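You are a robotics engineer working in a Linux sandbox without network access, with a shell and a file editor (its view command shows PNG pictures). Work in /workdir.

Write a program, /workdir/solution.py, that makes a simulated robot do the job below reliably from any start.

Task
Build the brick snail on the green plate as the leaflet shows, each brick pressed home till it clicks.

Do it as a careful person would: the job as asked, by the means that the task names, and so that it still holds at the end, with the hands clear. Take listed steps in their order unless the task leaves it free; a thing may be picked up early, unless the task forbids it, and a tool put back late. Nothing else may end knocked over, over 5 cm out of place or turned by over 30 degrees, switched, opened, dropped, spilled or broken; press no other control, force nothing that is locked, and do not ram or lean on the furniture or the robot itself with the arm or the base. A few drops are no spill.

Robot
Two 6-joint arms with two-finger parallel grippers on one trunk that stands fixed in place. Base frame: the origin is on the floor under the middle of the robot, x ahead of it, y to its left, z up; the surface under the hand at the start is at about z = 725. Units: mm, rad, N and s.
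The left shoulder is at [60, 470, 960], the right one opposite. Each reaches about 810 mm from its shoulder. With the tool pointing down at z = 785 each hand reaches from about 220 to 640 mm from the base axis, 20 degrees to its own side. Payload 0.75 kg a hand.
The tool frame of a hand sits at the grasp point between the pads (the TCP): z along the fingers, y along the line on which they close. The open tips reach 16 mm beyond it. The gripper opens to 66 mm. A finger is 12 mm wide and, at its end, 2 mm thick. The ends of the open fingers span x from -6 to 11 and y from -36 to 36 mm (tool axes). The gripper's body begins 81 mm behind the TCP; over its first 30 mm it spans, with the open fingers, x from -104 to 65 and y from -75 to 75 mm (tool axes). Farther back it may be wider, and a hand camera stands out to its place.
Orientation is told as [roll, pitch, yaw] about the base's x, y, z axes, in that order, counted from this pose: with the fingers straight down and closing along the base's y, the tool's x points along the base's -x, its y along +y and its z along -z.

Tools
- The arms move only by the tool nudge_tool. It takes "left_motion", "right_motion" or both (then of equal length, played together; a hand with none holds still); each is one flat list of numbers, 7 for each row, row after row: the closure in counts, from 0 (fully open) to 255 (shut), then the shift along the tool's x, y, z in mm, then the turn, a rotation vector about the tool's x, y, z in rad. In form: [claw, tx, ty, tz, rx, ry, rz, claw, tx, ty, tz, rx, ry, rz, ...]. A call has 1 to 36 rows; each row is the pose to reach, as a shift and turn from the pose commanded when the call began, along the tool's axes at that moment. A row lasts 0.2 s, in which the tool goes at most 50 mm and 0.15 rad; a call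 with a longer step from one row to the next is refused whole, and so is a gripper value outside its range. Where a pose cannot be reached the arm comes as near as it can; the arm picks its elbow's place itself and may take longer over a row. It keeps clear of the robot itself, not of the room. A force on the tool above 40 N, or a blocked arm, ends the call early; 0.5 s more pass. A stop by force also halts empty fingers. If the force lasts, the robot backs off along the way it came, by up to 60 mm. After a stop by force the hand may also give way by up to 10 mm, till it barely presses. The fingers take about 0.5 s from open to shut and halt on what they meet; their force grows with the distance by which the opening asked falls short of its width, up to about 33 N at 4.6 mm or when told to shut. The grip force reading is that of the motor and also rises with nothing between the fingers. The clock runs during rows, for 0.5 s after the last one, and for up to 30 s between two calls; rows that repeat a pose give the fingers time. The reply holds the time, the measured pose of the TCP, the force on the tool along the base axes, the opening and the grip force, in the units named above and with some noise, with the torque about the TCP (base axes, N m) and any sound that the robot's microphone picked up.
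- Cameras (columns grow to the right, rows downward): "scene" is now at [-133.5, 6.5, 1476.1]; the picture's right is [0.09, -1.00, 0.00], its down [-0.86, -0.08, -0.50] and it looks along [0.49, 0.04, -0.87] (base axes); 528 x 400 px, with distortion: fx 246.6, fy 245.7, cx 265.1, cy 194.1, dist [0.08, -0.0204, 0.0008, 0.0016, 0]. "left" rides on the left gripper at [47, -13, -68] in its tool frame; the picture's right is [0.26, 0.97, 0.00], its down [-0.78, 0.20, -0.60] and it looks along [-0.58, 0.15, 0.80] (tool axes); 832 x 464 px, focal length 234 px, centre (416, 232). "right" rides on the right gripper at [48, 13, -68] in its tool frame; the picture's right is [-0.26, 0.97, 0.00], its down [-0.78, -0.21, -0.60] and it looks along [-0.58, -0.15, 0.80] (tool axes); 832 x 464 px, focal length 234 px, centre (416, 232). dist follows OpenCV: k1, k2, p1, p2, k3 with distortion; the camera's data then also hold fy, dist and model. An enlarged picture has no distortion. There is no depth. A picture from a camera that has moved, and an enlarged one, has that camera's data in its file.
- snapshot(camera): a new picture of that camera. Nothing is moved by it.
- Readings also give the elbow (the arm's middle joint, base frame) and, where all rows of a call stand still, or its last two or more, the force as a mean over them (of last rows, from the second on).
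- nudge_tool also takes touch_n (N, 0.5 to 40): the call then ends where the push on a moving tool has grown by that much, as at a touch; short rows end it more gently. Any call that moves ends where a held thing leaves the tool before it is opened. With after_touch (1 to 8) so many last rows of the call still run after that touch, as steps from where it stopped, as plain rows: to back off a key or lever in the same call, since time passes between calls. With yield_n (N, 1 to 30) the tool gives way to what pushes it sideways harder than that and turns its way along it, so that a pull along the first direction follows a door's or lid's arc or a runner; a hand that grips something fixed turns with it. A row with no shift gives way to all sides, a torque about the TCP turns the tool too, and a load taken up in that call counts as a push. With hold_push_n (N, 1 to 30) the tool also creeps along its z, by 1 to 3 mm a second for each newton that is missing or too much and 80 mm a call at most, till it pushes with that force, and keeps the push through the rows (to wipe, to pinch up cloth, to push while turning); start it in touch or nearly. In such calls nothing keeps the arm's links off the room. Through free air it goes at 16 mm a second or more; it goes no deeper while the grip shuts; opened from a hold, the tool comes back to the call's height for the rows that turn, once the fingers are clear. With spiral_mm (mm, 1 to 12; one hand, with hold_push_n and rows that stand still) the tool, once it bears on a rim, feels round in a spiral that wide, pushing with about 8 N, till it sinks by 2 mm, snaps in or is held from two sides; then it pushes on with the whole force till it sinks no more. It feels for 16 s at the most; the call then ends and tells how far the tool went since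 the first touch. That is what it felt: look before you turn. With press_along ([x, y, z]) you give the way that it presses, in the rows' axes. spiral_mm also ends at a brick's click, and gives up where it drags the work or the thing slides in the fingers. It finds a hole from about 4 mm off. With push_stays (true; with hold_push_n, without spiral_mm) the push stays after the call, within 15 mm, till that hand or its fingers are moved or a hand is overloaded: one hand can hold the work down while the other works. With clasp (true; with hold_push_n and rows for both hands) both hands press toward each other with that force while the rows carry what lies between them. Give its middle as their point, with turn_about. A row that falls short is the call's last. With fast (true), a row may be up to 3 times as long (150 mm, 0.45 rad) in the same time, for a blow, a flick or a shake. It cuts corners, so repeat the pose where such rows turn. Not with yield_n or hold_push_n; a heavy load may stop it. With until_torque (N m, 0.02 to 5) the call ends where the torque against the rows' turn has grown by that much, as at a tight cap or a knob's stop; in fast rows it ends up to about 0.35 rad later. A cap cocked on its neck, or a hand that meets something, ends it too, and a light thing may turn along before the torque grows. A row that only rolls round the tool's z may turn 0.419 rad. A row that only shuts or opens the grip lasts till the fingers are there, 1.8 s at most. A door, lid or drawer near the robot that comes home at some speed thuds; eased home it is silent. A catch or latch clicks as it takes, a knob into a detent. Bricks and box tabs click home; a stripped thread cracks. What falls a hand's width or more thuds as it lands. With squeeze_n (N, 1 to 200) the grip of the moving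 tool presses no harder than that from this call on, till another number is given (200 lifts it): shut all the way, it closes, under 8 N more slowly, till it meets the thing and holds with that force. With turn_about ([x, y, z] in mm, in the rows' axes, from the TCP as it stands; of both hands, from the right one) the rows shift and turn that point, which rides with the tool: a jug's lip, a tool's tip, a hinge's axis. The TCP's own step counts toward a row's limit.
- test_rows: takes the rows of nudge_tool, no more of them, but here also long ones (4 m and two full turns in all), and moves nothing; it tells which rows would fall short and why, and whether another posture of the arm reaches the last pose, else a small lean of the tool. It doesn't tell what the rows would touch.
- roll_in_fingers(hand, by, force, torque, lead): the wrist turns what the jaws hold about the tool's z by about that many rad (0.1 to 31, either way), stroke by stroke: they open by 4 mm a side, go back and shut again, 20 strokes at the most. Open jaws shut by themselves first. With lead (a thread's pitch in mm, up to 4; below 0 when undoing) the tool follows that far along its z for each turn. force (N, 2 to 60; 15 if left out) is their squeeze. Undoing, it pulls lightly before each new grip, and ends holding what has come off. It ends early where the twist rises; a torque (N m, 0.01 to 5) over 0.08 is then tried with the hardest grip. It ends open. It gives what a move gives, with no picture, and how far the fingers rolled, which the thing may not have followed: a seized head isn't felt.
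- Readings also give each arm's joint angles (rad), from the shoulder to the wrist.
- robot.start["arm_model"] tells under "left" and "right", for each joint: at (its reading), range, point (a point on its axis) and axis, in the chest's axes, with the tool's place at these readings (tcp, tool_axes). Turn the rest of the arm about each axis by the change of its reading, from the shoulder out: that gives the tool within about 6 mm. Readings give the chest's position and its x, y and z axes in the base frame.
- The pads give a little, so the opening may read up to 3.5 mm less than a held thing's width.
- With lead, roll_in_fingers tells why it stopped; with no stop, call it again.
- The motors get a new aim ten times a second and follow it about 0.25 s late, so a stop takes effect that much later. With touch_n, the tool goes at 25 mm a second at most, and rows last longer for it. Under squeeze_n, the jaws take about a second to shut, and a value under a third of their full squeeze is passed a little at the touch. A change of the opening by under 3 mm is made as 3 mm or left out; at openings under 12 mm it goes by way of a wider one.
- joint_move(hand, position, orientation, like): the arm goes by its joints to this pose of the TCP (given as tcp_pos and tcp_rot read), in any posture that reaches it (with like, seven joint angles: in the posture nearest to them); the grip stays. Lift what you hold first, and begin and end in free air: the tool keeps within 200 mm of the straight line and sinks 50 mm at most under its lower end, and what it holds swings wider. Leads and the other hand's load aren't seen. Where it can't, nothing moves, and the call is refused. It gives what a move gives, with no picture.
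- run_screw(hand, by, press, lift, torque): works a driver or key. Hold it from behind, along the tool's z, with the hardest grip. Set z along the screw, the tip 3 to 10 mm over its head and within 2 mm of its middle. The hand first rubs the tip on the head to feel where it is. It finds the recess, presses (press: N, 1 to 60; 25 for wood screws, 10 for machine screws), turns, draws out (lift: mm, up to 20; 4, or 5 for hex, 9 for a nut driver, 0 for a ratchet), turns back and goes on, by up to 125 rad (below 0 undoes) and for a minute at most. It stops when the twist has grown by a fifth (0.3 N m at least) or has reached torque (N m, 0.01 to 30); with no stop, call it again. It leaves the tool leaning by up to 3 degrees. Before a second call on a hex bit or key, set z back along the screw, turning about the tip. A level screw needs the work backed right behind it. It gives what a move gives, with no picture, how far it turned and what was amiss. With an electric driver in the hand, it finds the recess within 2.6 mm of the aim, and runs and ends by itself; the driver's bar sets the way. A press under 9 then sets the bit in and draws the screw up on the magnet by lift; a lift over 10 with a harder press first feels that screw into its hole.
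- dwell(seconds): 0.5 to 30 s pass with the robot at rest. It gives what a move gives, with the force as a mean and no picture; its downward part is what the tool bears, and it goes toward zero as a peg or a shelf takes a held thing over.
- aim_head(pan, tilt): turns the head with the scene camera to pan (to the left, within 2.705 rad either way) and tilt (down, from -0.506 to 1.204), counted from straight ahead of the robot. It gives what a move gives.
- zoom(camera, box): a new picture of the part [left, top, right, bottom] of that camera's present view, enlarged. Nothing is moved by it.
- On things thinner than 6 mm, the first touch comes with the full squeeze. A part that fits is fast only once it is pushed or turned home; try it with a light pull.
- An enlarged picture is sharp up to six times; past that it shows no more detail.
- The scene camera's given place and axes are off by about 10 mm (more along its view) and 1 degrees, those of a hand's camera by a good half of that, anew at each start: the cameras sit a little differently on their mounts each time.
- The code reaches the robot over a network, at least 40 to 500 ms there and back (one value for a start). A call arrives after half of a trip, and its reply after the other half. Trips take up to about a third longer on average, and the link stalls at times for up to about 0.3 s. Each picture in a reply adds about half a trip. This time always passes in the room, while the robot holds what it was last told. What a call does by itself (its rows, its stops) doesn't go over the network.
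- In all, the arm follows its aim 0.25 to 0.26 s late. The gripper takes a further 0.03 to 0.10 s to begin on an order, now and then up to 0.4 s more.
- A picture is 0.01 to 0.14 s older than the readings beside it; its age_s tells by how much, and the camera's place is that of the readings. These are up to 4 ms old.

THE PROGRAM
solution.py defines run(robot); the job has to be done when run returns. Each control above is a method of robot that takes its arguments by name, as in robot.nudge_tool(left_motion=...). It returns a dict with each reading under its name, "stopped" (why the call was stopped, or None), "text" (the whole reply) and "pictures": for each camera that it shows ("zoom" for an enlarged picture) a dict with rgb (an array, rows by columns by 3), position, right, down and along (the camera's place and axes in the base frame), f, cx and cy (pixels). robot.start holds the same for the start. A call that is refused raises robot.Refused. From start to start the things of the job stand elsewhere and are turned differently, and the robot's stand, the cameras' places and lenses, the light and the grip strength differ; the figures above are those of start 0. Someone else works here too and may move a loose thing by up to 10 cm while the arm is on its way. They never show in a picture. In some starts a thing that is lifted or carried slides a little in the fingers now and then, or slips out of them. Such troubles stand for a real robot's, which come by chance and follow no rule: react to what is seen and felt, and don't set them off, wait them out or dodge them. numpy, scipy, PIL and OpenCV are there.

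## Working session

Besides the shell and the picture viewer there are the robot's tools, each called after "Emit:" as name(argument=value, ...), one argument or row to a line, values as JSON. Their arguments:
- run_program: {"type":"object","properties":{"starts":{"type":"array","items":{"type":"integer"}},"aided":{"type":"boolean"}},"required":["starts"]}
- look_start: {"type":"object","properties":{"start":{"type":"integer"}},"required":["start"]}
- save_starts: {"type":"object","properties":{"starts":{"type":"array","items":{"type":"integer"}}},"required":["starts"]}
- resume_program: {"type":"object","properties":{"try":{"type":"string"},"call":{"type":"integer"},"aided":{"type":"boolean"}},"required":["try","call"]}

Start 0 reads:
clock: 0.0
left_tcp_pos: [353.1, 28.1, 980.7]
left_tcp_rot: [0.014, 0.009, -0.002]
left_wrist_force: [-0.5, -0.9, 0.0]
left_ft_torque: [-0.03, 0.0, 0.03]
left_gripper_width: 66.0
left_finger_force: 0.0
left_joint angles: [0.986, 0.677, 0.0, 0.812, 0.0, 1.669, 0.983]
left_elbow: [190.0, 275.0, 1155.9]
right_tcp_pos: [366.1, -331.9, 1063.5]
right_tcp_rot: [-0.005, 0.011, 0.002]
right_wrist_force: [-0.3, 0.6, -0.4]
right_ft_torque: [0.02, -0.04, -0.03]
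right_gripper_width: 66.0
right_finger_force: 0.0
right_joint angles: [0.424, -0.072, 0.0, 1.644, 0.0, 1.581, 0.421]
right_elbow: [95.0, -454.2, 1262.8]
chest position: [0.1, 0.1, 959.9]
chest axes: [[1.0, 0.0, 0.0], [0.0, 1.0, 0.0], [0.0, 0.0, 1.0]]
head pan, tilt: [0.087, 1.052]
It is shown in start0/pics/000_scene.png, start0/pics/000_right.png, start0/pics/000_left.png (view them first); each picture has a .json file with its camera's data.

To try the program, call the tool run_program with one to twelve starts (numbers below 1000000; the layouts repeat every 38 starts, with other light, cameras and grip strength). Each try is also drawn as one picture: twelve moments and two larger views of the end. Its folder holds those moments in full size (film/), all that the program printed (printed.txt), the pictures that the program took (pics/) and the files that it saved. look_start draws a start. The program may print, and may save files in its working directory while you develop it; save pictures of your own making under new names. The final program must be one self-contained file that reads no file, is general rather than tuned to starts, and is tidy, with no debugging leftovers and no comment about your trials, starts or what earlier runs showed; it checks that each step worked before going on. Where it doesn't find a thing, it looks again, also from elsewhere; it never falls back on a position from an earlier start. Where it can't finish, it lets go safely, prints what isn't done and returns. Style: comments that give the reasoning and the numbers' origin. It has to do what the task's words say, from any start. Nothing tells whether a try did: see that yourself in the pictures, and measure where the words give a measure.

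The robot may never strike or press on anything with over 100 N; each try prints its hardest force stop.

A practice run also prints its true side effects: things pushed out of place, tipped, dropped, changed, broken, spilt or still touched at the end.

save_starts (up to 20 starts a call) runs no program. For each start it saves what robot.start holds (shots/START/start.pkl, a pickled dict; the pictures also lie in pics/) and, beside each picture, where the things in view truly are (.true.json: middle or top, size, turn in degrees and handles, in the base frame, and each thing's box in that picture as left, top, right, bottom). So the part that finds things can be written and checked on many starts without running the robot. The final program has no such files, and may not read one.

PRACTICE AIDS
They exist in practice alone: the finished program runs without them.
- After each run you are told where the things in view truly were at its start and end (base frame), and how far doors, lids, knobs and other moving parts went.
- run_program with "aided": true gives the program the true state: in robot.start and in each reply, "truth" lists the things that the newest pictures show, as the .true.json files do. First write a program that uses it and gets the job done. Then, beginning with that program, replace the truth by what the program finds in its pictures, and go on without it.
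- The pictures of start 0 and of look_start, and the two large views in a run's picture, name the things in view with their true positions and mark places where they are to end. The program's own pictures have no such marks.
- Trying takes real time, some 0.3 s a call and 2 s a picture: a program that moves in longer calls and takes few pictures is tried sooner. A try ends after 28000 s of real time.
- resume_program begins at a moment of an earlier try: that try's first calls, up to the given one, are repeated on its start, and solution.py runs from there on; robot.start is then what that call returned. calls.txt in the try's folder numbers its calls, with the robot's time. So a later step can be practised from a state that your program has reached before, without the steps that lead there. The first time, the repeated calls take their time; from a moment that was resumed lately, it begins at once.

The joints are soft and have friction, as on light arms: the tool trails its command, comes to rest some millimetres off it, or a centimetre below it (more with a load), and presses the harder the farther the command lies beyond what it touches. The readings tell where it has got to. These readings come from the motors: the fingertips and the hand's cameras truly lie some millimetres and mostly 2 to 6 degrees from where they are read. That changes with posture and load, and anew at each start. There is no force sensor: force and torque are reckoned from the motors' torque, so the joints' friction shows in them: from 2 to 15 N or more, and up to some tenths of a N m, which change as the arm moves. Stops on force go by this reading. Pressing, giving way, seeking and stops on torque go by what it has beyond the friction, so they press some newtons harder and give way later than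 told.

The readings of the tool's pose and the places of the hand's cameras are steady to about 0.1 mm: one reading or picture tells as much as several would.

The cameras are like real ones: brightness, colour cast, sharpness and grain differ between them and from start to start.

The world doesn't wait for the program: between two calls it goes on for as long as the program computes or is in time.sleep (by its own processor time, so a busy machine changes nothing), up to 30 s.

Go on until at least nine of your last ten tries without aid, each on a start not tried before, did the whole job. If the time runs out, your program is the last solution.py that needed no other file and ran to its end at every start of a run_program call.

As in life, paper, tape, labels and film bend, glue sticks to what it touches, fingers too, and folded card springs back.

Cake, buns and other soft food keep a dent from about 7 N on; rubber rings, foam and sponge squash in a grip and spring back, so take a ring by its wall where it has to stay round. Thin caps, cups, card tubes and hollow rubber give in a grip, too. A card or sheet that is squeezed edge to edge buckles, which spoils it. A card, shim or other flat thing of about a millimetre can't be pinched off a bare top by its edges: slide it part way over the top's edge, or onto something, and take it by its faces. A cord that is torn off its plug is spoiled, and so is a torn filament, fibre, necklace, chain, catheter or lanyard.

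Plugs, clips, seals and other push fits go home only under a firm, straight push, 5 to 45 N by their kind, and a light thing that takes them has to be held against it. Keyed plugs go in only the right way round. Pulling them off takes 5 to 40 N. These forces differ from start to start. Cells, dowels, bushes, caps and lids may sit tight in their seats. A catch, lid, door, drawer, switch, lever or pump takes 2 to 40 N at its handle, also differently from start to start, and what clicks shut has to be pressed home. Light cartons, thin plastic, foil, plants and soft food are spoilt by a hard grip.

```bash
cd /workdir; ls -laR . | head -50; cat start0/pics/*.json; nproc; free -g; python3 -c "import cv2, scipy, numpy; print(cv2.__version__, scipy.__version__, numpy.__version__)"
```

```text
.:
total 16
drwxr-xr-x  4 agent agent 4096 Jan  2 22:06 .
drwxr-xr-x 22 root  root  4096 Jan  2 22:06 ..
drwxr-xr-x  2 agent agent 4096 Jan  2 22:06 pics
drwxr-xr-x  3 agent agent 4096 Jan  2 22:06 start0

./pics:
total 8
drwxr-xr-x 2 agent agent 4096 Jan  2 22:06 .
drwxr-xr-x 4 agent agent 4096 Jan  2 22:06 ..

./start0:
total 12
drwxr-xr-x 3 agent agent 4096 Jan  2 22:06 .
drwxr-xr-x 4 agent agent 4096 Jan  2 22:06 ..
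drwxr-xr-x 2 agent agent 4096 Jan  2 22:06 pics

./start0/pics:
total 1500
drwxr-xr-x 2 agent agent   4096 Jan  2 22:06 .
drwxr-xr-x 3 agent agent   4096 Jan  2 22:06 ..
-rw-r--r-- 1 agent agent    195 Jan  1  1970 000_left.json
-rw-r--r-- 1 agent agent 616163 Jan  1  1970 000_left.png
-rw-r--r-- 1 agent agent    197 Jan  1  1970 000_right.json
-rw-r--r-- 1 agent agent 588673 Jan  1  1970 000_right.png
-rw-r--r-- 1 agent agent    269 Jan  1  1970 000_scene.json
-rw-r--r-- 1 agent agent 305851 Jan  1  1970 000_scene.png
{"position": [305.6, 17.2, 1049.4], "right": [-0.2523, 0.9675, 0.0161], "down": [0.7811, 0.1939, 0.5936], "along": [0.5712, 0.1624, -0.8046], "f": 233.9, "cx": 416.0, "cy": 232.0, "age_s": 0.032}{"position": [318.8, -321.5, 1131.2], "right": [0.2564, 0.9665, -0.007], "down": [0.7811, -0.2029, 0.5905], "along": [0.5694, -0.1568, -0.807], "f": 233.9, "cx": 416.0, "cy": 232.0, "age_s": 0.027}{"position": [-133.5, 6.5, 1476.1], "right": [0.0879, -0.9961, 0.0], "down": [-0.865, -0.0763, -0.4959], "along": [0.494, 0.0436, -0.8684], "f": 246.6, "cx": 265.1, "cy": 194.1, "fy": 245.7, "dist": [0.08, -0.0204, 0.0008, 0.0016, 0], "model": "radial", "age_s": 0.048}2
               total        used        free      shared  buff/cache   available
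Mem:               3           0           3           0           0           3
Swap:              0           0           0
4.12.0 1.16.1 2.3.5
```

View /workdir/start0/pics/000_scene.png

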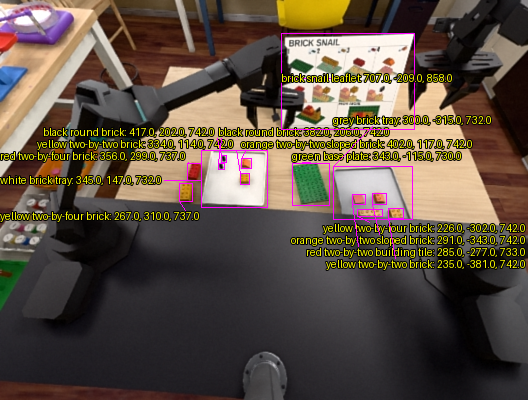

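View /workdir/start0/pics/000_left.png

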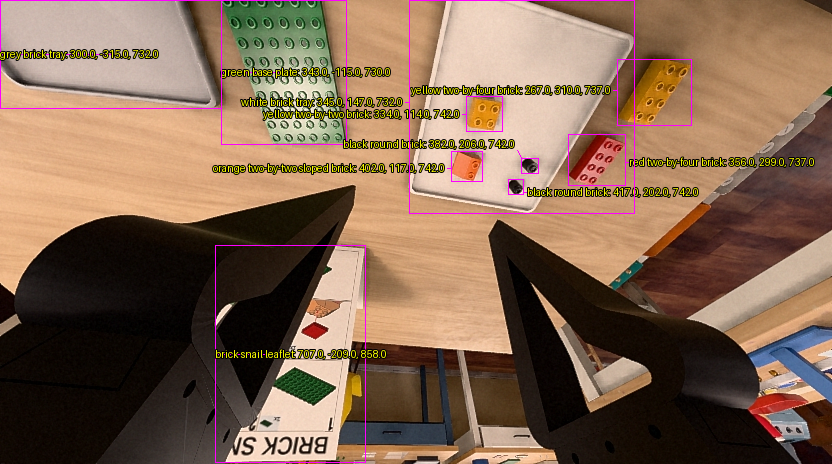

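View /workdir/start0/pics/000_right.png

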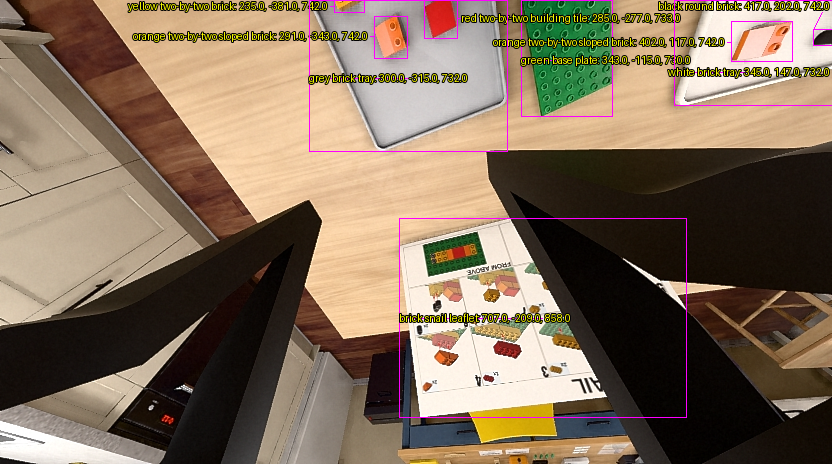

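Emit:
save_starts(
  starts=[0,1,2,3,4,5,6,7,8,9,10,11,12,13,14,15,16,17,18,19],
)

```text
shots/0: start.pkl, pics/000_scene.true.json, pics/000_right.true.json, pics/000_left.true.json
shots/1: start.pkl, pics/000_scene.true.json, pics/000_right.true.json, pics/000_left.true.json
shots/2: start.pkl, pics/000_scene.true.json, pics/000_right.true.json, pics/000_left.true.json
shots/3: start.pkl, pics/000_scene.true.json, pics/000_right.true.json, pics/000_left.true.json
shots/4: start.pkl, pics/000_scene.true.json, pics/000_right.true.json, pics/000_left.true.json
shots/5: start.pkl, pics/000_scene.true.json, pics/000_right.true.json, pics/000_left.true.json
shots/6: start.pkl, pics/000_scene.true.json, pics/000_right.true.json, pics/000_left.true.json
shots/7: start.pkl, pics/000_scene.true.json, pics/000_right.true.json, pics/000_left.true.json
shots/8: start.pkl, pics/000_scene.true.json, pics/000_right.true.json, pics/000_left.true.json
shots/9: start.pkl, pics/000_scene.true.json, pics/000_right.true.json, pics/000_left.true.json
shots/10: start.pkl, pics/000_scene.true.json, pics/000_right.true.json, pics/000_left.true.json
shots/11: start.pkl, pics/000_scene.true.json, pics/000_right.true.json, pics/000_left.true.json
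shots/12: start.pkl, pics/000_scene.true.json, pics/000_right.true.json, pics/000_left.true.json
shots/13: start.pkl, pics/000_scene.true.json, pics/000_right.true.json, pics/000_left.true.json
shots/14: start.pkl, pics/000_scene.true.json, pics/000_right.true.json, pics/000_left.true.json
shots/15: start.pkl, pics/000_scene.true.json, pics/000_right.true.json, pics/000_left.true.json
shots/16: start.pkl, pics/000_scene.true.json, pics/000_right.true.json, pics/000_left.true.json
shots/17: start.pkl, pics/000_scene.true.json, pics/000_right.true.json, pics/000_left.true.json
shots/18: start.pkl, pics/000_scene.true.json, pics/000_right.true.json, pics/000_left.true.json
shots/19: start.pkl, pics/000_scene.true.json, pics/000_right.true.json, pics/000_left.true.json
```

```bash
cd /workdir; cat > solution.py <<'E'
import numpy as np, pickle
def run(robot):
    s = robot.start
    print({k:v for k,v in s.items() if k!='pictures'})
    print(dir(robot))
    r = robot.zoom(camera="scene", box=[275,25,425,138])
    print(r['text'])
    r = robot.zoom(camera="scene", box=[275,25,363,91])
    r = robot.zoom(camera="scene", box=[335,25,423,91])
    r = robot.zoom(camera="scene", box=[275,70,363,136])
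    r = robot.zoom(camera="scene", box=[335,70,423,136])
    print({k:v for k,v in r.items() if k!='pictures'})
    print({k:{a:(b if a!='rgb' else b.shape) for a,b in v.items()} for k,v in r['pictures'].items()})
E
```

```text
(no output)
```

Emit:
run_program(
  starts=[0],
  aided=true,
)

```text
start 0: the program ran to its end; ended at 1 s after 5 calls; force stops 0; side effects: none; picture: runs/002_start0/film.png
truly, at the start (base frame, mm): green base plate middle [343.0, -115.0, 730.0], turned -167.0 degrees; yellow two-by-four brick middle [226.0, -302.0, 742.0], turned -80.0 degrees; yellow two-by-four brick middle [267.0, 310.0, 737.0], turned 5.0 degrees; red two-by-four brick middle [356.0, 299.0, 737.0], turned 178.0 degrees; orange two-by-two sloped brick middle [291.0, -343.0, 742.0], turned -83.0 degrees; orange two-by-two sloped brick middle [402.0, 117.0, 742.0], turned -90.0 degrees; red two-by-two building tile middle [285.0, -277.0, 733.0], turned -82.0 degrees; yellow two-by-two brick middle [334.0, 114.0, 742.0], turned 96.0 degrees; yellow two-by-two brick middle [235.0, -381.0, 742.0], turned 97.0 degrees; black round brick middle [382.0, 206.0, 742.0], turned -92.0 degrees; black round brick middle [417.0, 202.0, 742.0], turned 36.0 degrees; white brick tray middle [345.0, 147.0, 732.0], turned -88.0 degrees; grey brick tray middle [300.0, -315.0, 732.0], turned -83.0 degrees; brick snail leaflet middle [707.0, -209.0, 858.0], turned -86.0 degrees
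truly, at the end (base frame, mm): green base plate middle [343.0, -115.0, 730.0], turned -167.0 degrees; yellow two-by-four brick middle [226.0, -302.0, 742.0], turned -80.0 degrees; yellow two-by-four brick middle [267.0, 310.0, 737.0], turned 5.0 degrees; red two-by-four brick middle [356.0, 299.0, 737.0], turned 178.0 degrees; orange two-by-two sloped brick middle [291.0, -343.0, 742.0], turned -83.0 degrees; orange two-by-two sloped brick middle [402.0, 117.0, 742.0], turned -90.0 degrees; red two-by-two building tile middle [285.0, -277.0, 733.0], turned -82.0 degrees; yellow two-by-two brick middle [334.0, 114.0, 742.0], turned 96.0 degrees; yellow two-by-two brick middle [235.0, -381.0, 742.0], turned 97.0 degrees; black round brick middle [382.0, 206.0, 742.0], turned -92.0 degrees; black round brick middle [417.0, 202.0, 742.0], turned 36.0 degrees; white brick tray middle [345.0, 147.0, 732.0], turned -88.0 degrees; grey brick tray middle [300.0, -315.0, 732.0], turned -83.0 degrees; brick snail leaflet middle [707.0, -209.0, 858.0], turned -86.0 degrees
t has an f, cx and cy of its own', '6.13 times; it has an f, cx and cy of its own': '', 'truth': [{'name': 'green base plate', 'centre': [343.0, -115.0, 730.0], 'size': [160.0, 96.0, 11.0], 'yaw': -167.0, 'tilt': 0, 'foot_top_z': [725.0, 736.0]}, {'name': 'yellow two-by-four brick', 'centre': [226.0, -302.0, 742.0], 'size': [64.0, 32.0, 23.0], 'yaw': -80.0, 'tilt': 0, 'foot_top_z': [730.0, 753.0]}, {'name': 'yellow two-by-four brick', 'centre': [267.0, 310.0, 737.0], 'size': [64.0, 32.0, 23.0], 'yaw': 5.0, 'tilt': 0, 'foot_top_z': [725.0, 748.0]}, {'name': 'red two-by-four brick', 'centre': [356.0, 299.0, 737.0], 'size': [64.0, 32.0, 23.0], 'yaw': 178.0, 'tilt': 0, 'foot_top_z': [725.0, 748.0]}, {'name': 'orange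 two-by-two sloped brick', 'centre': [291.0, -343.0, 742.0], 'size': [32.0, 32.0, 23.0], 'yaw': -83.0, 'tilt': 0, 'foot_top_z': [730.0, 753.0]}, {'name': 'orange two-by-two sloped brick', 'centre': [402.0, 117.0, 742.0], 'size': [32.0, 32.0, 23.0], 'yaw': -90.0, 'tilt': 0, 'foot_top_z': [730.0, 753.0]}, {'name': 'red two-by-two building tile', 'centre': [285.0, -277.0, 733.0], 'size': [32.0, 32.0, 6.0], 'yaw': -82.0, 'tilt': 0, 'foot_top_z': [730.0, 736.0]}, {'name': 'yellow two-by-two brick', 'centre': [334.0, 114.0, 742.0], 'size': [32.0, 32.0, 23.0], 'yaw': 96.0, 'tilt': 0, 'foot_top_z': [730.0, 753.0]}, {'name': 'yellow two-by-two brick', 'centre': [235.0, -381.0, 742.0], 'size': [32.0, 32.0, 23.0], 'yaw': 97.0, 'tilt': 0, 'foot_top_z': [730.0, 753.0]}, {'name': 'black round brick', 'centre': [382.0, 206.0, 742.0], 'size': [16.0, 16.0, 23.0], 'yaw': -92.0, 'tilt': 0, 'foot_top_z': [730.0, 753.0]}, {'name': 'black round brick', 'centre': [417.0, 202.0, 742.0], 'size': [16.0, 16.0, 23.0], 'yaw': 36.0, 'tilt': 0, 'foot_top_z': [730.0, 753.0]}, {'name': 'white brick tray', 'centre': [345.0, 147.0, 732.0], 'size': [210.0, 230.0, 14.0], 'yaw': -88.0, 'tilt': 0, 'foot_top_z': [725.0, 739.0]}, {'name': 'grey brick tray', 'centre': [300.0, -315.0, 732.0], 'size': [210.0, 230.0, 14.0], 'yaw': -83.0, 'tilt': 0, 'foot_top_z': [725.0, 739.0]}, {'name': 'brick snail leaflet', 'centre': [707.0, -209.0, 858.0], 'size': [420.0, 193.0, 265.0], 'yaw': -86.0, 'tilt': 0, 'foot_top_z': [725.0, 990.0]}]}
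{'zoom': {'position': array([-133.5,    6.5, 1476.1]), 'right': array([ 0.0879, -0.9961,  0.    ]), 'down': array([-0.865 , -0.0763, -0.4959]), 'along': array([ 0.494 ,  0.0436, -0.8684]), 'f': 1511.2, 'cx': -413.2, 'cy': 745.9, 'age_s': 0.041, 'rgb': (399, 528, 3)}}
```

```bash
cd /workdir; ls -R runs | head -50; head -c 6000 runs/002_start0/printed.txt; cat runs/002_start0/calls.txt
```

```text
runs:
002_start0

runs/002_start0:
calls.txt
film
film.png
pics
printed.txt
solution.py

runs/002_start0/film:
00_0s.png
01_0s.png
02_0s.png
03_0s.png
04_0s.png
05_0s.png
06_1s.png
07_1s.png
08_1s.png
09_1s.png
10_1s.png
11_1s.png

runs/002_start0/pics:
000_left.json
000_left.png
000_right.json
000_right.png
000_scene.json
000_scene.png
001_zoom.json
001_zoom.png
002_zoom.json
002_zoom.png
003_zoom.json
003_zoom.png
004_zoom.json
004_zoom.png
005_zoom.json
005_zoom.png
{'stopped': None, 'text': 'clock: 0.0\nleft_tcp_pos: [353.1, 28.1, 980.7]\nleft_tcp_rot: [0.014, 0.009, -0.002]\nleft_wrist_force: [-0.5, -0.9, 0.0]\nleft_ft_torque: [-0.03, 0.0, 0.03]\nleft_gripper_width: 66.0\nleft_finger_force: 0.0\nleft_joint angles: [0.986, 0.677, 0.0, 0.812, 0.0, 1.669, 0.983]\nleft_elbow: [190.0, 275.0, 1155.9]\nright_tcp_pos: [366.1, -331.9, 1063.5]\nright_tcp_rot: [-0.005, 0.011, 0.002]\nright_wrist_force: [-0.3, 0.6, -0.4]\nright_ft_torque: [0.02, -0.04, -0.03]\nright_gripper_width: 66.0\nright_finger_force: 0.0\nright_joint angles: [0.424, -0.072, 0.0, 1.644, 0.0, 1.581, 0.421]\nright_elbow: [95.0, -454.2, 1262.8]\nchest position: [0.1, 0.1, 959.9]\nchest axes: [[1.0, 0.0, 0.0], [0.0, 1.0, 0.0], [0.0, 0.0, 1.0]]\nhead pan, tilt: [0.087, 1.052]', 'clock': 0.0, 'left_tcp_pos': [353.1, 28.1, 980.7], 'left_tcp_rot': [0.014, 0.009, -0.002], 'left_wrist_force': [-0.5, -0.9, 0.0], 'left_ft_torque':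 [-0.03, 0.0, 0.03], 'left_gripper_width': 66.0, 'left_finger_force': 0.0, 'left_joint angles': [0.986, 0.677, 0.0, 0.812, 0.0, 1.669, 0.983], 'left_elbow': [190.0, 275.0, 1155.9], 'right_tcp_pos': [366.1, -331.9, 1063.5], 'right_tcp_rot': [-0.005, 0.011, 0.002], 'right_wrist_force': [-0.3, 0.6, -0.4], 'right_ft_torque': [0.02, -0.04, -0.03], 'right_gripper_width': 66.0, 'right_finger_force': 0.0, 'right_joint angles': [0.424, -0.072, 0.0, 1.644, 0.0, 1.581, 0.421], 'right_elbow': [95.0, -454.2, 1262.8], 'chest position': [0.1, 0.1, 959.9], 'chest axes': [[1.0, 0.0, 0.0], [0.0, 1.0, 0.0], [0.0, 0.0, 1.0]], 'head pan, tilt': [0.087, 1.052], 'truth': [{'name': 'green base plate', 'centre': [343.0, -115.0, 730.0], 'size': [160.0, 96.0, 11.0], 'yaw': -167.0, 'tilt': 0, 'foot_top_z': [725.0, 736.0]}, {'name': 'yellow two-by-four brick', 'centre': [226.0, -302.0, 742.0], 'size': [64.0, 32.0, 23.0], 'yaw': -80.0, 'tilt': 0, 'foot_top_z': [730.0, 753.0]}, {'name': 'yellow two-by-four brick', 'centre': [267.0, 310.0, 737.0], 'size': [64.0, 32.0, 23.0], 'yaw': 5.0, 'tilt': 0, 'foot_top_z': [725.0, 748.0]}, {'name': 'red two-by-four brick', 'centre': [356.0, 299.0, 737.0], 'size': [64.0, 32.0, 23.0], 'yaw': 178.0, 'tilt': 0, 'foot_top_z': [725.0, 748.0]}, {'name': 'orange two-by-two sloped brick', 'centre': [291.0, -343.0, 742.0], 'size': [32.0, 32.0, 23.0], 'yaw': -83.0, 'tilt': 0, 'foot_top_z': [730.0, 753.0]}, {'name': 'orange two-by-two sloped brick', 'centre': [402.0, 117.0, 742.0], 'size': [32.0, 32.0, 23.0], 'yaw': -90.0, 'tilt': 0, 'foot_top_z': [730.0, 753.0]}, {'name': 'red two-by-two building tile', 'centre': [285.0, -277.0, 733.0], 'size': [32.0, 32.0, 6.0], 'yaw': -82.0, 'tilt': 0, 'foot_top_z': [730.0, 736.0]}, {'name': 'yellow two-by-two brick', 'centre': [334.0, 114.0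, 742.0], 'size': [32.0, 32.0, 23.0], 'yaw': 96.0, 'tilt': 0, 'foot_top_z': [730.0, 753.0]}, {'name': 'yellow two-by-two brick', 'centre': [235.0, -381.0, 742.0], 'size': [32.0, 32.0, 23.0], 'yaw': 97.0, 'tilt': 0, 'foot_top_z': [730.0, 753.0]}, {'name': 'black round brick', 'centre': [382.0, 206.0, 742.0], 'size': [16.0, 16.0, 23.0], 'yaw': -92.0, 'tilt': 0, 'foot_top_z': [730.0, 753.0]}, {'name': 'black round brick', 'centre': [417.0, 202.0, 742.0], 'size': [16.0, 16.0, 23.0], 'yaw': 36.0, 'tilt': 0, 'foot_top_z': [730.0, 753.0]}, {'name': 'white brick tray', 'centre': [345.0, 147.0, 732.0], 'size': [210.0, 230.0, 14.0], 'yaw': -88.0, 'tilt': 0, 'foot_top_z': [725.0, 739.0]}, {'name': 'grey brick tray', 'centre': [300.0, -315.0, 732.0], 'size': [210.0, 230.0, 14.0], 'yaw': -83.0, 'tilt': 0, 'foot_top_z': [725.0, 739.0]}, {'name': 'brick snail leaflet', 'centre': [707.0, -209.0, 858.0], 'size': [420.0, 193.0, 265.0], 'yaw': -86.0, 'tilt': 0, 'foot_top_z': [725.0, 990.0]}], 'arm_model': {'left': {'at': [0.98541, 0.67754, 0.0, 0.81228, 0.0, 1.66906, 0.98262], 'range': [[-3.05433, 3.05433], [-1.81514, 1.22173], [0.0, 0.0], [0.03491, 3.10669], [-3.05433, 3.05433], [-1.8326, 2.19911], [-3.05433, 3.05433]], 'point': [[60.0, 470.0, -48.0], [60.0, 470.0, 0.0], [60.0, 470.0, 0.0], [189.5, 274.6, 196.4], [299.7, 108.4, 212.6], [354.8, 25.3, 220.6], [353.8, 26.9, 115.9]], 'axis': [[0.0, 0.0, -1.0], [0.8335, 0.5525, 0.0], [0.0, 0.0, 0.0], [0.8335, 0.5525, 0.0], [-0.5507, 0.8308, -0.0808], [0.8335, 0.5525, 0.0001], [0.0095, -0.0146, 0.9998]], 'slides': [False, False, False, False, False, False, False], 'tcp': [352.9, 28.2, 20.9], 'tool_axes': [[-1.0, 0.002, 0.0088], [0.0021, 0.9999, 0.0145], [-0.0088, 0.0146, -0.9999]]}, 'right': {'at': [0.42359, -0.07138, 0.0, 1.64323, -0.00017, 1.58144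, 0.4215], 'range': [[-3.05433, 3.05433], [-1.81514, 1.22173], [0.0, 0.0], [0.03491, 3.10669], [-3.05433, 3.05433], [-1.8326, 2.19911], [-3.05433, 3.05433]], 'point': [[60.0, -470.0, -48.1], [60.0, -470.0, 0.0], [60.0, -470.0, 0.0], [94.6, -454.4, 303.5], [276.9, -372.2, 303.3], [368.1, -331.1, 303.2], [367.0, -331.6, 198.5]], 'axis': [[0.0, 0.0, 1.0], [-0.411, 0.9116, 0.0], [0.0, 0.0, 0.0], [-0.411, 0.9116, 0.0], [0.9116, 0.411, -0.001], [-0.411, 0.9116, -0.0001], [-0.0105, -0.0049, -0.9999]], 'slides': [False, False, False, False, False, False, False], 'tcp': [366.1, -332.1, 103.5], 'tool_axes': [[-1.0, -0.0013, 0.0098], [-0.0014, 1.0, -0.0049], [-0.0098, -0.0049, -0.9999]]}}}
['Refused', '__class__', '__copy__', '__deepcopy__', '__delattr__', '__dict__', '__dir__', '__doc__', '__eq__', '__firstlineno__', '__format__', '__ge__', '__getattr__', '__getattribute__', '__getstate__', '__gt__', '__hash__', '__init__', '__init_subclass__', '__le__', '__lt__', '__module__', '__ne__', '__new__', '__reduce__', '__reduce_ex__', '__repr__', '__setattr__', '__sizeof__', '__static_attributes__', '__str__', '__subclasshook__', '__weakref__', '_answer', '_n', 'start']
3.62 times; it has an f, cx and cy of its own
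{'stopped': None, 'text': '6.13 times; it has an f, cx and cy of its own', '6.13 times; it has an f, cx and cy of its own': '', 'truth': [{'name': 'green base plate', 'centre': [343.0, -115.0, 730.0], 'size': [160.0, 96.0, 11.0], 'yaw': -161 0.1 s zoom
2 0.3 s zoom
3 0.5 s zoom
4 0.7 s zoom
5 0.9 s zoom
```

View /workdir/runs/002_start0/film.png

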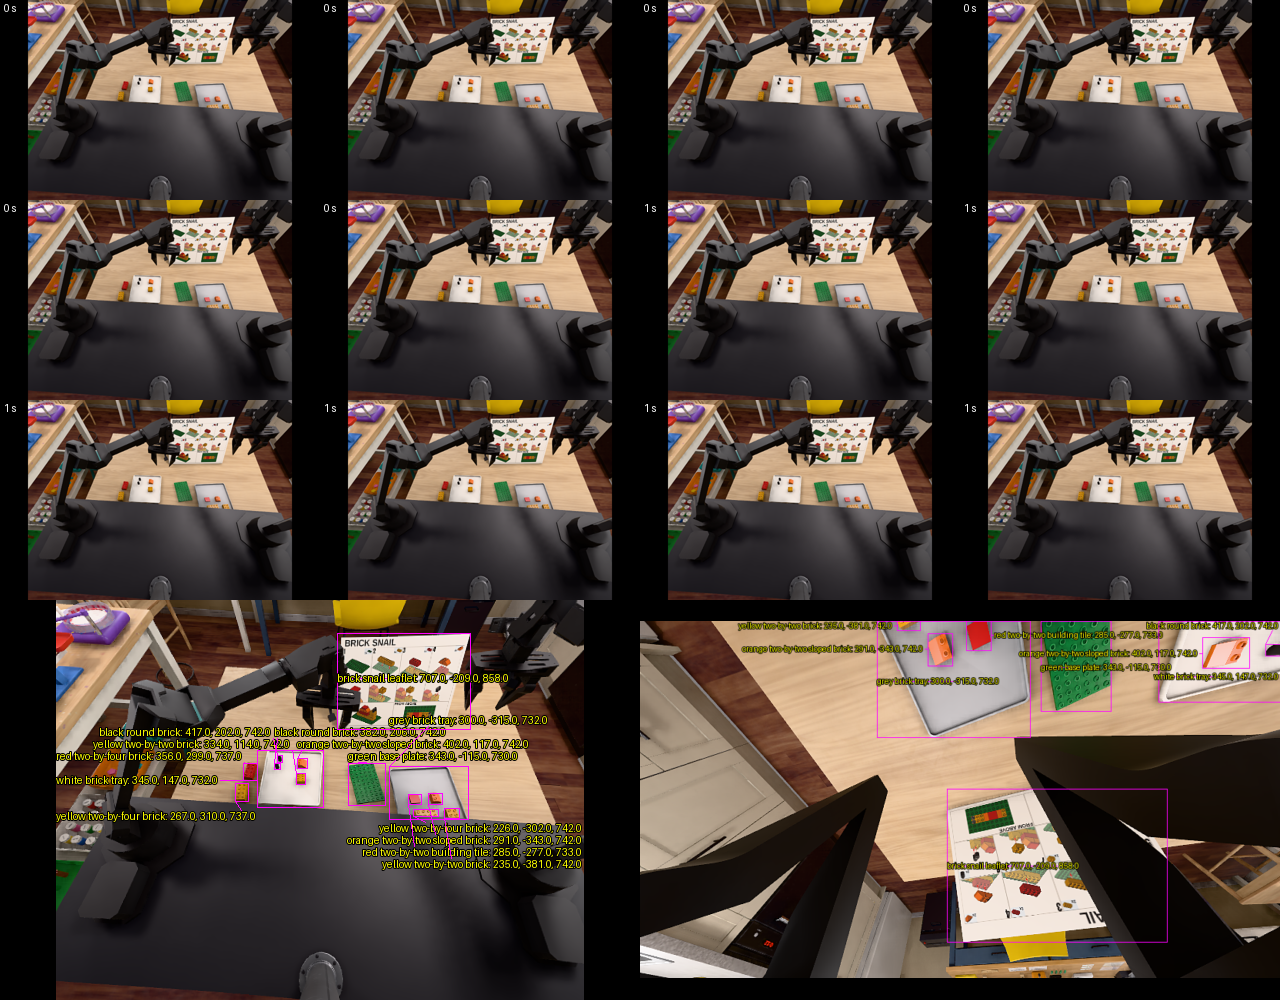

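```bash
cd /workdir; python3 -c "
from PIL import Image
ims=[Image.open(f'runs/002_start0/pics/00{i}_zoom.png') for i in (2,3,4,5)]
w,h=ims[0].size
o=Image.new('RGB',(2*w,2*h))
for i,m in enumerate(ims): o.paste(m,((i%2)*w,(i//2)*h))
o=o.resize((w*3,h*3),Image.LANCZOS)
o.save('pics/leaf.png')
Image.open('runs/002_start0/pics/001_zoom.png').resize((1320,1000),Image.LANCZOS).save('pics/leaf1.png')
"
```

```text
(no output)
```

View /workdir/pics/leaf.png

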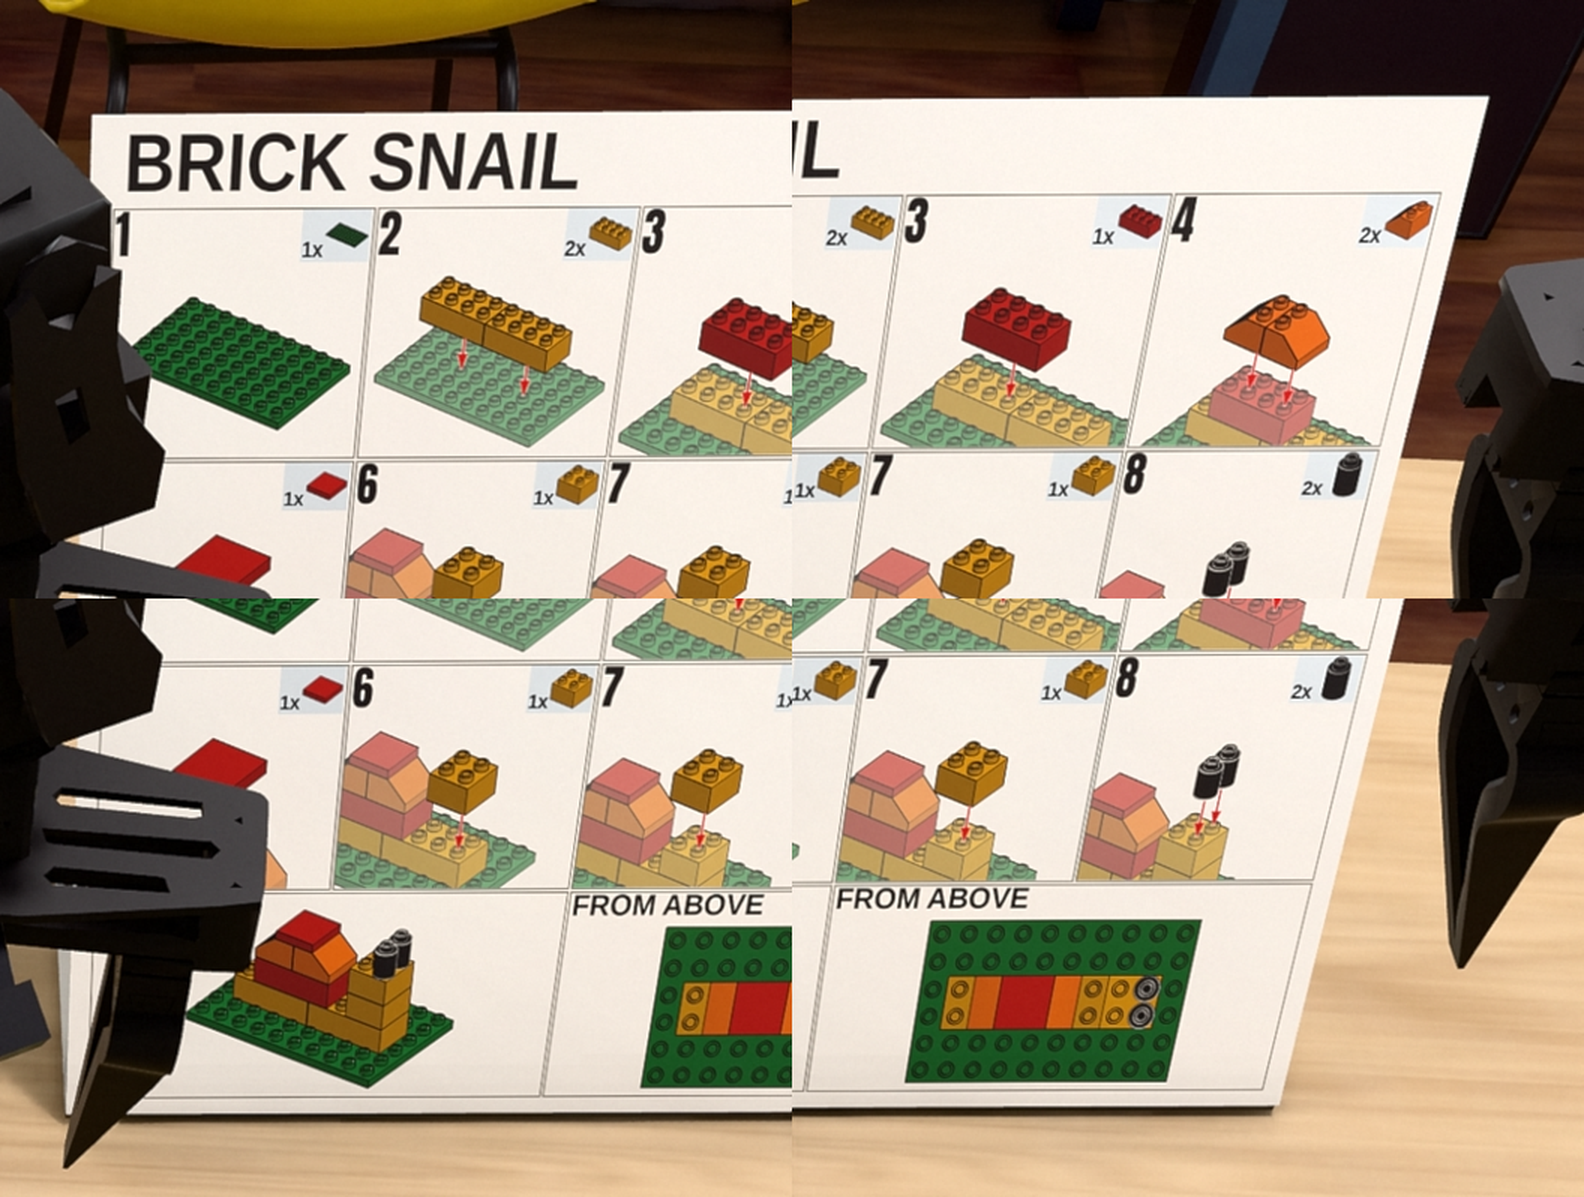

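```bash
cd /workdir; ls shots/1 shots/1/pics; cat shots/1/pics/000_scene.true.json | head -c 1500; python3 -c "
from PIL import Image
for part in range(2):
  o=Image.new('RGB',(528*3,400*3))
  for i in range(9):
    o.paste(Image.open(f'shots/{1+part*9+i}/pics/000_scene.png'),((i%3)*528,(i//3)*400))
  o.save(f'pics/all{part}.png')
"
python3 - <<'E'
import json,pickle
for s in range(20):
    T={}
    t=json.load(open(f'/workdir/shots/{s}/pics/000_scene.true.json'))
    st=pickle.load(open(f'/workdir/shots/{s}/start.pkl','rb'))
    print(s, st['left_tcp_pos'], st['right_tcp_pos'], st['chest position'], st['head pan, tilt'], st['pictures']['scene']['position'])
    if isinstance(t,dict): t=t.get('things',t)
    print('   ', '; '.join(f"{''.join(w[0] for w in x['name'].replace('-',' ').split())} {[int(v) for v in x['centre']]} {int(x['yaw'])}{'' if not x['tilt'] else ' TILT %s'%x['tilt']}" for x in t))
E
```

```text
shots/1:
pics
start.pkl

shots/1/pics:
000_left.json
000_left.png
000_left.true.json
000_right.json
000_right.png
000_right.true.json
000_scene.json
000_scene.png
000_scene.true.json
{"time_s": 0.0, "things": [{"name": "green base plate", "centre": [312.0, -26.0, 730.0], "size": [160.0, 96.0, 11.0], "yaw": -24.0, "tilt": 0, "foot_top_z": [725.0, 736.0], "box": [271, 229, 312, 272]}, {"name": "yellow two-by-four brick", "centre": [289.0, -239.0, 742.0], "size": [64.0, 32.0, 23.0], "yaw": -90.0, "tilt": 0, "foot_top_z": [730.0, 753.0], "box": [341, 255, 363, 268]}, {"name": "yellow two-by-four brick", "centre": [409.0, 371.0, 737.0], "size": [64.0, 32.0, 23.0], "yaw": -45.0, "tilt": 0, "foot_top_z": [725.0, 748.0], "box": [192, 211, 210, 225]}, {"name": "red two-by-four brick", "centre": [311.0, 379.0, 737.0], "size": [64.0, 32.0, 23.0], "yaw": -23.0, "tilt": 0, "foot_top_z":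 [725.0, 748.0], "box": [181, 229, 199, 247]}, {"name": "orange two-by-two sloped brick", "centre": [346.0, -292.0, 742.0], "size": [32.0, 32.0, 23.0], "yaw": -93.0, "tilt": 0, "foot_top_z": [730.0, 753.0], "box": [358, 244, 369, 255]}, {"name": "orange two-by-two sloped brick", "centre": [482.0, 285.0, 737.0], "size": [32.0, 32.0, 23.0], "yaw": -42.0, "tilt": 0, "foot_top_z": [725.0, 748.0], "box": [219, 204, 230, 212]}, {"name": "red two-by-two building tile", "centre": [352.0, -225.0, 733.0], "size": [32.0, 32.0, 6.0], "yaw": -92.0, "tilt": 0, "foot_top_z": [730.0, 736.0], "box": [340, 242, 350, 251]}, {"name": "yellow two-by-two brick", "centre": [301.0, 177.0, 742.0], "size": [32.0, 32.0, 23.0], "yaw": 92.0, "tilt": 0, "foot_top_z": [730.0, 753.0], "box": [235, 240, 244, 249]}, {"n0 [353.1, 28.1, 980.7] [366.1, -331.9, 1063.5] [0.1, 0.1, 959.9] [0.087, 1.052] [-133.5    6.5 1476.1]
    gbp [343, -115, 730] -167; ytbfb [226, -302, 742] -80; ytbfb [267, 310, 737] 5; rtbfb [356, 299, 737] 178; otbtsb [291, -343, 742] -83; otbtsb [402, 117, 742] -90; rtbtbt [285, -277, 733] -82; ytbtb [334, 114, 742] 96; ytbtb [235, -381, 742] 97; brb [382, 206, 742] -92; brb [417, 202, 742] 36; wbt [345, 147, 732] -88; gbt [300, -315, 732] -83; bsl [707, -209, 858] -86
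1 [336.9, 108.8, 975.6] [327.0, -137.7, 1057.2] [0.1, -0.0, 959.9] [0.14, 0.822] [-117.9   12.5 1495.1]
    gbp [312, -26, 730] -24; ytbfb [289, -239, 742] -90; ytbfb [409, 371, 737] -45; rtbfb [311, 379, 737] -23; otbtsb [346, -292, 742] -93; otbtsb [482, 285, 737] -42; rtbtbt [352, -225, 733] -92; ytbtb [301, 177, 742] 92; ytbtb [284, -319, 742] 87; brb [283, 220, 742] -149; brb [250, 356, 737] -140; wbt [314, 209, 732] -92; gbt [360, -265, 732] -93; bsl [716, -72, 858] -86
2 [311.5, 168.9, 1047.7] [334.3, -115.6, 1030.6] [-0.2, 0.1, 960.1] [0.017, 1.061] [-1.3390e+02  1.3000e+00  1.4755e+03]
    gbp [446, 74, 730] 174; ytbfb [326, -139, 742] -86; ytbfb [417, 460, 737] 6; rtbfb [316, 448, 737] 177; otbtsb [386, -188, 742] -89; otbtsb [547, 365, 737] 43; rtbtbt [388, -121, 733] -88; ytbtb [384, 264, 742] 92; ytbtb [326, -219, 742] 91; brb [478, 436, 737] 91; brb [314, 312, 742] -76; gbt [398, -160, 732] -89; wbt [397, 296, 732] -92
3 [378.2, 178.5, 993.7] [376.1, -181.9, 1002.2] [-0.0, 0.0, 960.2] [0.264, 0.855] [-122.3   22.9 1492. ]
    gbp [404, 14, 730] 154; ytbfb [317, -196, 742] -85; ytbfb [428, 313, 742] 10; rtbfb [324, 421, 737] -17; otbtsb [379, -243, 742] -88; otbtsb [451, 211, 742] -96; rtbtbt [379, -176, 733] -87; ytbtb [382, 216, 742] 89; ytbtb [319, -276, 742] 92; brb [485, 288, 742] -140; brb [348, 310, 742] 8; gbt [390, -216, 732] -88; wbt [396, 248, 732] -95; bsl [749, 29, 858] -83
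4 [433.1, 299.4, 957.1] [350.1, -50.7, 971.9] [0.0, 0.1, 960.1] [0.096, 0.962] [-126.7    7.7 1483.2]
    gbp [319, 79, 730] 129; ytbfb [313, -147, 742] -78; ytbfb [426, 356, 742] 66; rtbfb [301, 488, 737] -79; otbtsb [380, -187, 742] -81; otbtsb [549, 434, 737] 16; rtbtbt [372, -121, 733] -80; ytbtb [389, 282, 742] 94; ytbtb [325, -227, 742] 99; brb [269, 346, 737] 42; brb [424, 442, 737] -157; wbt [400, 315, 732] -90; gbt [388, -159, 732] -81; bsl [739, 117, 858] -70
5 [339.7, 99.6, 1017.8] [356.3, -219.0, 1032.3] [0.1, -0.1, 959.9] [-0.003, 0.791] [-1.1530e+02 -3.0000e-01  1.4978e+03]
    gbp [429, -43, 730] -15; ytbfb [293, -219, 742] -101; ytbfb [392, 272, 742] -88; rtbfb [322, 394, 737] 49; otbtsb [338, -282, 742] -105; otbtsb [543, 184, 737] 77; rtbtbt [357, -218, 733] -103; ytbtb [387, 191, 742] 93; ytbtb [272, -297, 742] 75; brb [344, 237, 742] -88; brb [425, 372, 737] -99; gbt [357, -259, 732] -105; wbt [398, 223, 732] -91
6 [351.7, 38.4, 961.0] [382.8, -342.3, 1003.2] [-0.2, -0.1, 960.1] [0.04, 1.021] [-130.8    3.  1478.5]
    gbp [382, -72, 730] 87; ytbfb [309, -314, 742] -67; ytbfb [319, 321, 737] 47; rtbfb [406, 306, 737] 138; otbtsb [382, -341, 742] -70; otbtsb [551, 183, 737] 50; rtbtbt [362, -277, 733] -69; ytbtb [382, 118, 742] 97; ytbtb [335, -390, 742] 109; brb [445, 228, 742] -59; brb [445, 182, 742] 131; wbt [392, 151, 732] -87; gbt [385, -311, 732] -70
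7 [408.8, 87.5, 954.9] [336.3, -248.1, 1050.0] [-0.0, 0.0, 960.0] [-0.152, 1.014] [-131.2  -11.7 1479. ]
    gbp [344, -78, 730] -177; ytbfb [279, -249, 742] -81; ytbfb [455, 202, 742] 89; rtbfb [400, 366, 737] 4; otbtsb [344, -292, 742] -84; otbtsb [540, 195, 737] 147; rtbtbt [339, -225, 733] -83; ytbtb [380, 172, 742] 91; ytbtb [287, -329, 742] 96; brb [332, 281, 742] -42; brb [320, 347, 737] -162; wbt [393, 204, 732] -93; gbt [353, -264, 732] -84; bsl [724, -64, 858] -94
8 [353.5, 26.8, 1020.1] [366.4, -324.4, 990.5] [0.0, -0.0, 960.0] [-0.284, 0.801] [-118.5  -25.9 1495.7]
    gbp [404, -129, 730] -96; ytbfb [328, -343, 742] -87; ytbfb [480, 153, 742] 99; rtbfb [405, 280, 737] 134; otbtsb [388, -392, 742] -90; otbtsb [553, 77, 737] 7; rtbtbt [390, -325, 733] -89; ytbtb [389, 82, 742] 94; ytbtb [327, -423, 742] 90; brb [273, 228, 737] -47; brb [315, 279, 737] 175; gbt [400, -365, 732] -90; wbt [400, 115, 732] -90
9 [375.4, 184.4, 1001.3] [344.9, -78.9, 1015.0] [0.2, 0.0, 960.1] [0.295, 0.901] [-125.9   24.7 1488.1]
    gbp [436, 107, 730] -32; ytbfb [314, -158, 742] -80; ytbfb [434, 343, 742] -172; rtbfb [349, 482, 737] 165; otbtsb [380, -199, 742] -83; otbtsb [487, 253, 742] 75; rtbtbt [374, -132, 733] -81; ytbtb [389, 282, 742] 94; ytbtb [324, -237, 742] 97; brb [272, 445, 737] -17; brb [366, 367, 742] 65; wbt [400, 315, 732] -90; gbt [389, -171, 732] -83; bsl [743, 14, 858] -105
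10 [318.8, 154.6, 1021.4] [363.9, -206.6, 1013.4] [0.0, -0.0, 960.2] [0.096, 1.075] [-135.3    6.9 1474.5]
    gbp [354, 60, 730] -169; ytbfb [285, -223, 742] -70; ytbfb [393, 314, 742] -87; rtbfb [465, 410, 737] 97; otbtsb [357, -253, 742] -73; otbtsb [475, 190, 742] -3; rtbtbt [340, -188, 733] -72; ytbtb [389, 232, 742] 94; ytbtb [308, -300, 742] 107; brb [483, 313, 742] -50; brb [338, 275, 742] 157; gbt [361, -224, 732] -73; wbt [400, 265, 732] -90
11 [337.6, 107.2, 1006.2] [378.0, -178.1, 985.4] [-0.1, 0.1, 960.1] [0.089, 1.134] [-140.2    6.  1470.3]
    gbp [340, -4, 730] -113; ytbfb [330, -254, 742] -84; ytbfb [388, 249, 742] -51; rtbfb [473, 202, 742] 82; otbtsb [392, -300, 742] -87; otbtsb [545, 169, 737] -28; rtbtbt [391, -233, 733] -86; ytbtb [389, 182, 742] 94; ytbtb [333, -334, 742] 93; brb [329, 266, 742] 43; brb [279, 361, 737] 160; gbt [403, -272, 732] -87; wbt [400, 215, 732] -90
12 [352.9, 33.5, 1017.3] [463.4, -341.6, 976.1] [-0.2, -0.2, 960.0] [-0.12, 0.829] [-118.2  -10.7 1494.4]
    gbp [452, -101, 730] -36; ytbfb [303, -341, 742] -86; ytbfb [353, 270, 737] -40; rtbfb [458, 260, 737] -3; otbtsb [363, -390, 742] -90; otbtsb [461, 58, 742] 37; rtbtbt [365, -323, 733] -88; ytbtb [389, 82, 742] 94; ytbtb [303, -421, 742] 90; brb [273, 121, 737] 72; brb [289, 266, 737] -101; gbt [375, -363, 732] -90; wbt [400, 115, 732] -90; bsl [705, -145, 858] -97
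13 [283.7, 58.3, 1041.0] [316.7, -158.7, 1044.8] [0.0, -0.2, 960.0] [0.082, 1.093] [-136.7    5.8 1473.2]
    gbp [382, -19, 730] -49; ytbfb [256, -219, 742] -101; ytbfb [361, 371, 737] -29; rtbfb [405, 262, 742] 93; otbtsb [302, -281, 742] -104; otbtsb [388, 140, 742] -169; rtbtbt [320, -217, 733] -102; ytbtb [339, 182, 742] 94; ytbtb [236, -297, 742] 76; brb [343, 227, 742] 165; brb [261, 207, 742] -155; gbt [320, -258, 732] -104; wbt [350, 215, 732] -90
14 [390.7, 227.4, 998.6] [380.1, -173.1, 982.1] [-0.1, 0.2, 960.1] [0.056, 0.874] [-120.5    4.8 1490.4]
    gbp [377, 34, 730] 100; ytbfb [333, -188, 742] -85; ytbfb [347, 289, 742] -57; rtbfb [475, 283, 742] 111; otbtsb [394, -236, 742] -88; otbtsb [627, 295, 737] 134; rtbtbt [395, -169, 733] -87; ytbtb [383, 214, 742] 95; ytbtb [335, -268, 742] 91; brb [275, 443, 737] -135; brb [384, 381, 737] -38; gbt [406, -208, 732] -88; wbt [394, 247, 732] -89; bsl [740, -56, 858] -110
15 [409.1, 322.1, 1028.9] [282.9, -61.0, 935.2] [0.1, 0.1, 959.9] [0.117, 0.813] [-117.2   10.6 1495.8]
    gbp [436, 79, 730] 0; ytbfb [314, -164, 742] -74; ytbfb [374, 477, 737] 38; rtbfb [446, 372, 742] 16; otbtsb [384, -199, 742] -77; otbtsb [537, 385, 737] 86; rtbtbt [371, -133, 733] -76; ytbtb [389, 282, 742] 94; ytbtb [331, -242, 742] 102; brb [418, 321, 742] -102; brb [284, 482, 737] 141; gbt [390, -170, 732] -77; wbt [400, 315, 732] -90
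16 [347.8, 232.1, 1060.3] [393.1, -141.3, 967.0] [0.0, -0.1, 960.0] [-0.021, 1.091] [-136.2   -1.5 1473.4]
    gbp [432, 72, 730] -123; ytbfb [302, -144, 742] -83; ytbfb [469, 367, 742] 128; rtbfb [474, 460, 737] 64; otbtsb [365, -189, 742] -86; otbtsb [420, 231, 742] 179; rtbtbt [362, -122, 733] -84; ytbtb [389, 282, 742] 94; ytbtb [307, -224, 742] 94; brb [320, 467, 737] -128; brb [405, 361, 742] -107; gbt [375, -161, 732] -86; wbt [400, 315, 732] -90; bsl [717, -17, 858] -96
17 [342.9, 88.4, 1004.4] [404.8, -254.9, 968.5] [0.1, 0.0, 959.9] [-0.169, 1.201] [-146.5  -10.3 1466.1]
    gbp [305, -28, 730] 20; ytbfb [313, -250, 742] -79; ytbfb [383, 392, 737] 151; rtbfb [420, 292, 742] -175; otbtsb [379, -291, 742] -82; otbtsb [547, 217, 737] 102; rtbtbt [372, -224, 733] -81; ytbtb [389, 182, 742] 94; ytbtb [323, -330, 742] 98; brb [368, 252, 742] 94; brb [493, 200, 742] -146; gbt [388, -262, 732] -82; wbt [400, 215, 732] -90; bsl [743, -54, 858] -85
18 [340.4, 97.3, 979.8] [375.1, -234.5, 963.4] [0.2, -0.0, 960.2] [-0.126, 1.094] [-137.1   -8.9 1473.1]
    gbp [376, -79, 730] -142; ytbfb [325, -290, 742] -86; ytbfb [393, 214, 742] -87; rtbfb [454, 229, 742] 69; otbtsb [386, -339, 742] -89; otbtsb [448, 141, 742] -6; rtbtbt [387, -272, 733] -88; ytbtb [389, 132, 742] 94; ytbtb [326, -371, 742] 91; brb [276, 256, 737] -30; brb [339, 344, 737] -154; gbt [398, -312, 732] -89; wbt [400, 165, 732] -90; bsl [712, -79, 858] -85
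19 [337.3, 108.6, 1047.7] [364.7, -204.3, 1005.3] [0.0, 0.1, 960.0] [0.281, 0.85] [-122.3   24.4 1492.5]
    gbp [389, 26, 730] -132; ytbfb [336, -174, 742] -109; ytbfb [325, 332, 742] 169; rtbfb [418, 420, 737] -30; otbtsb [373, -242, 742] -112; otbtsb [618, 312, 737] -58; rtbtbt [400, -181, 733] -111; ytbtb [389, 232, 742] 94; ytbtb [305, -249, 742] 68; brb [448, 292, 742] -117; brb [430, 252, 742] 48; gbt [394, -222, 732] -112; wbt [400, 265, 732] -90
```

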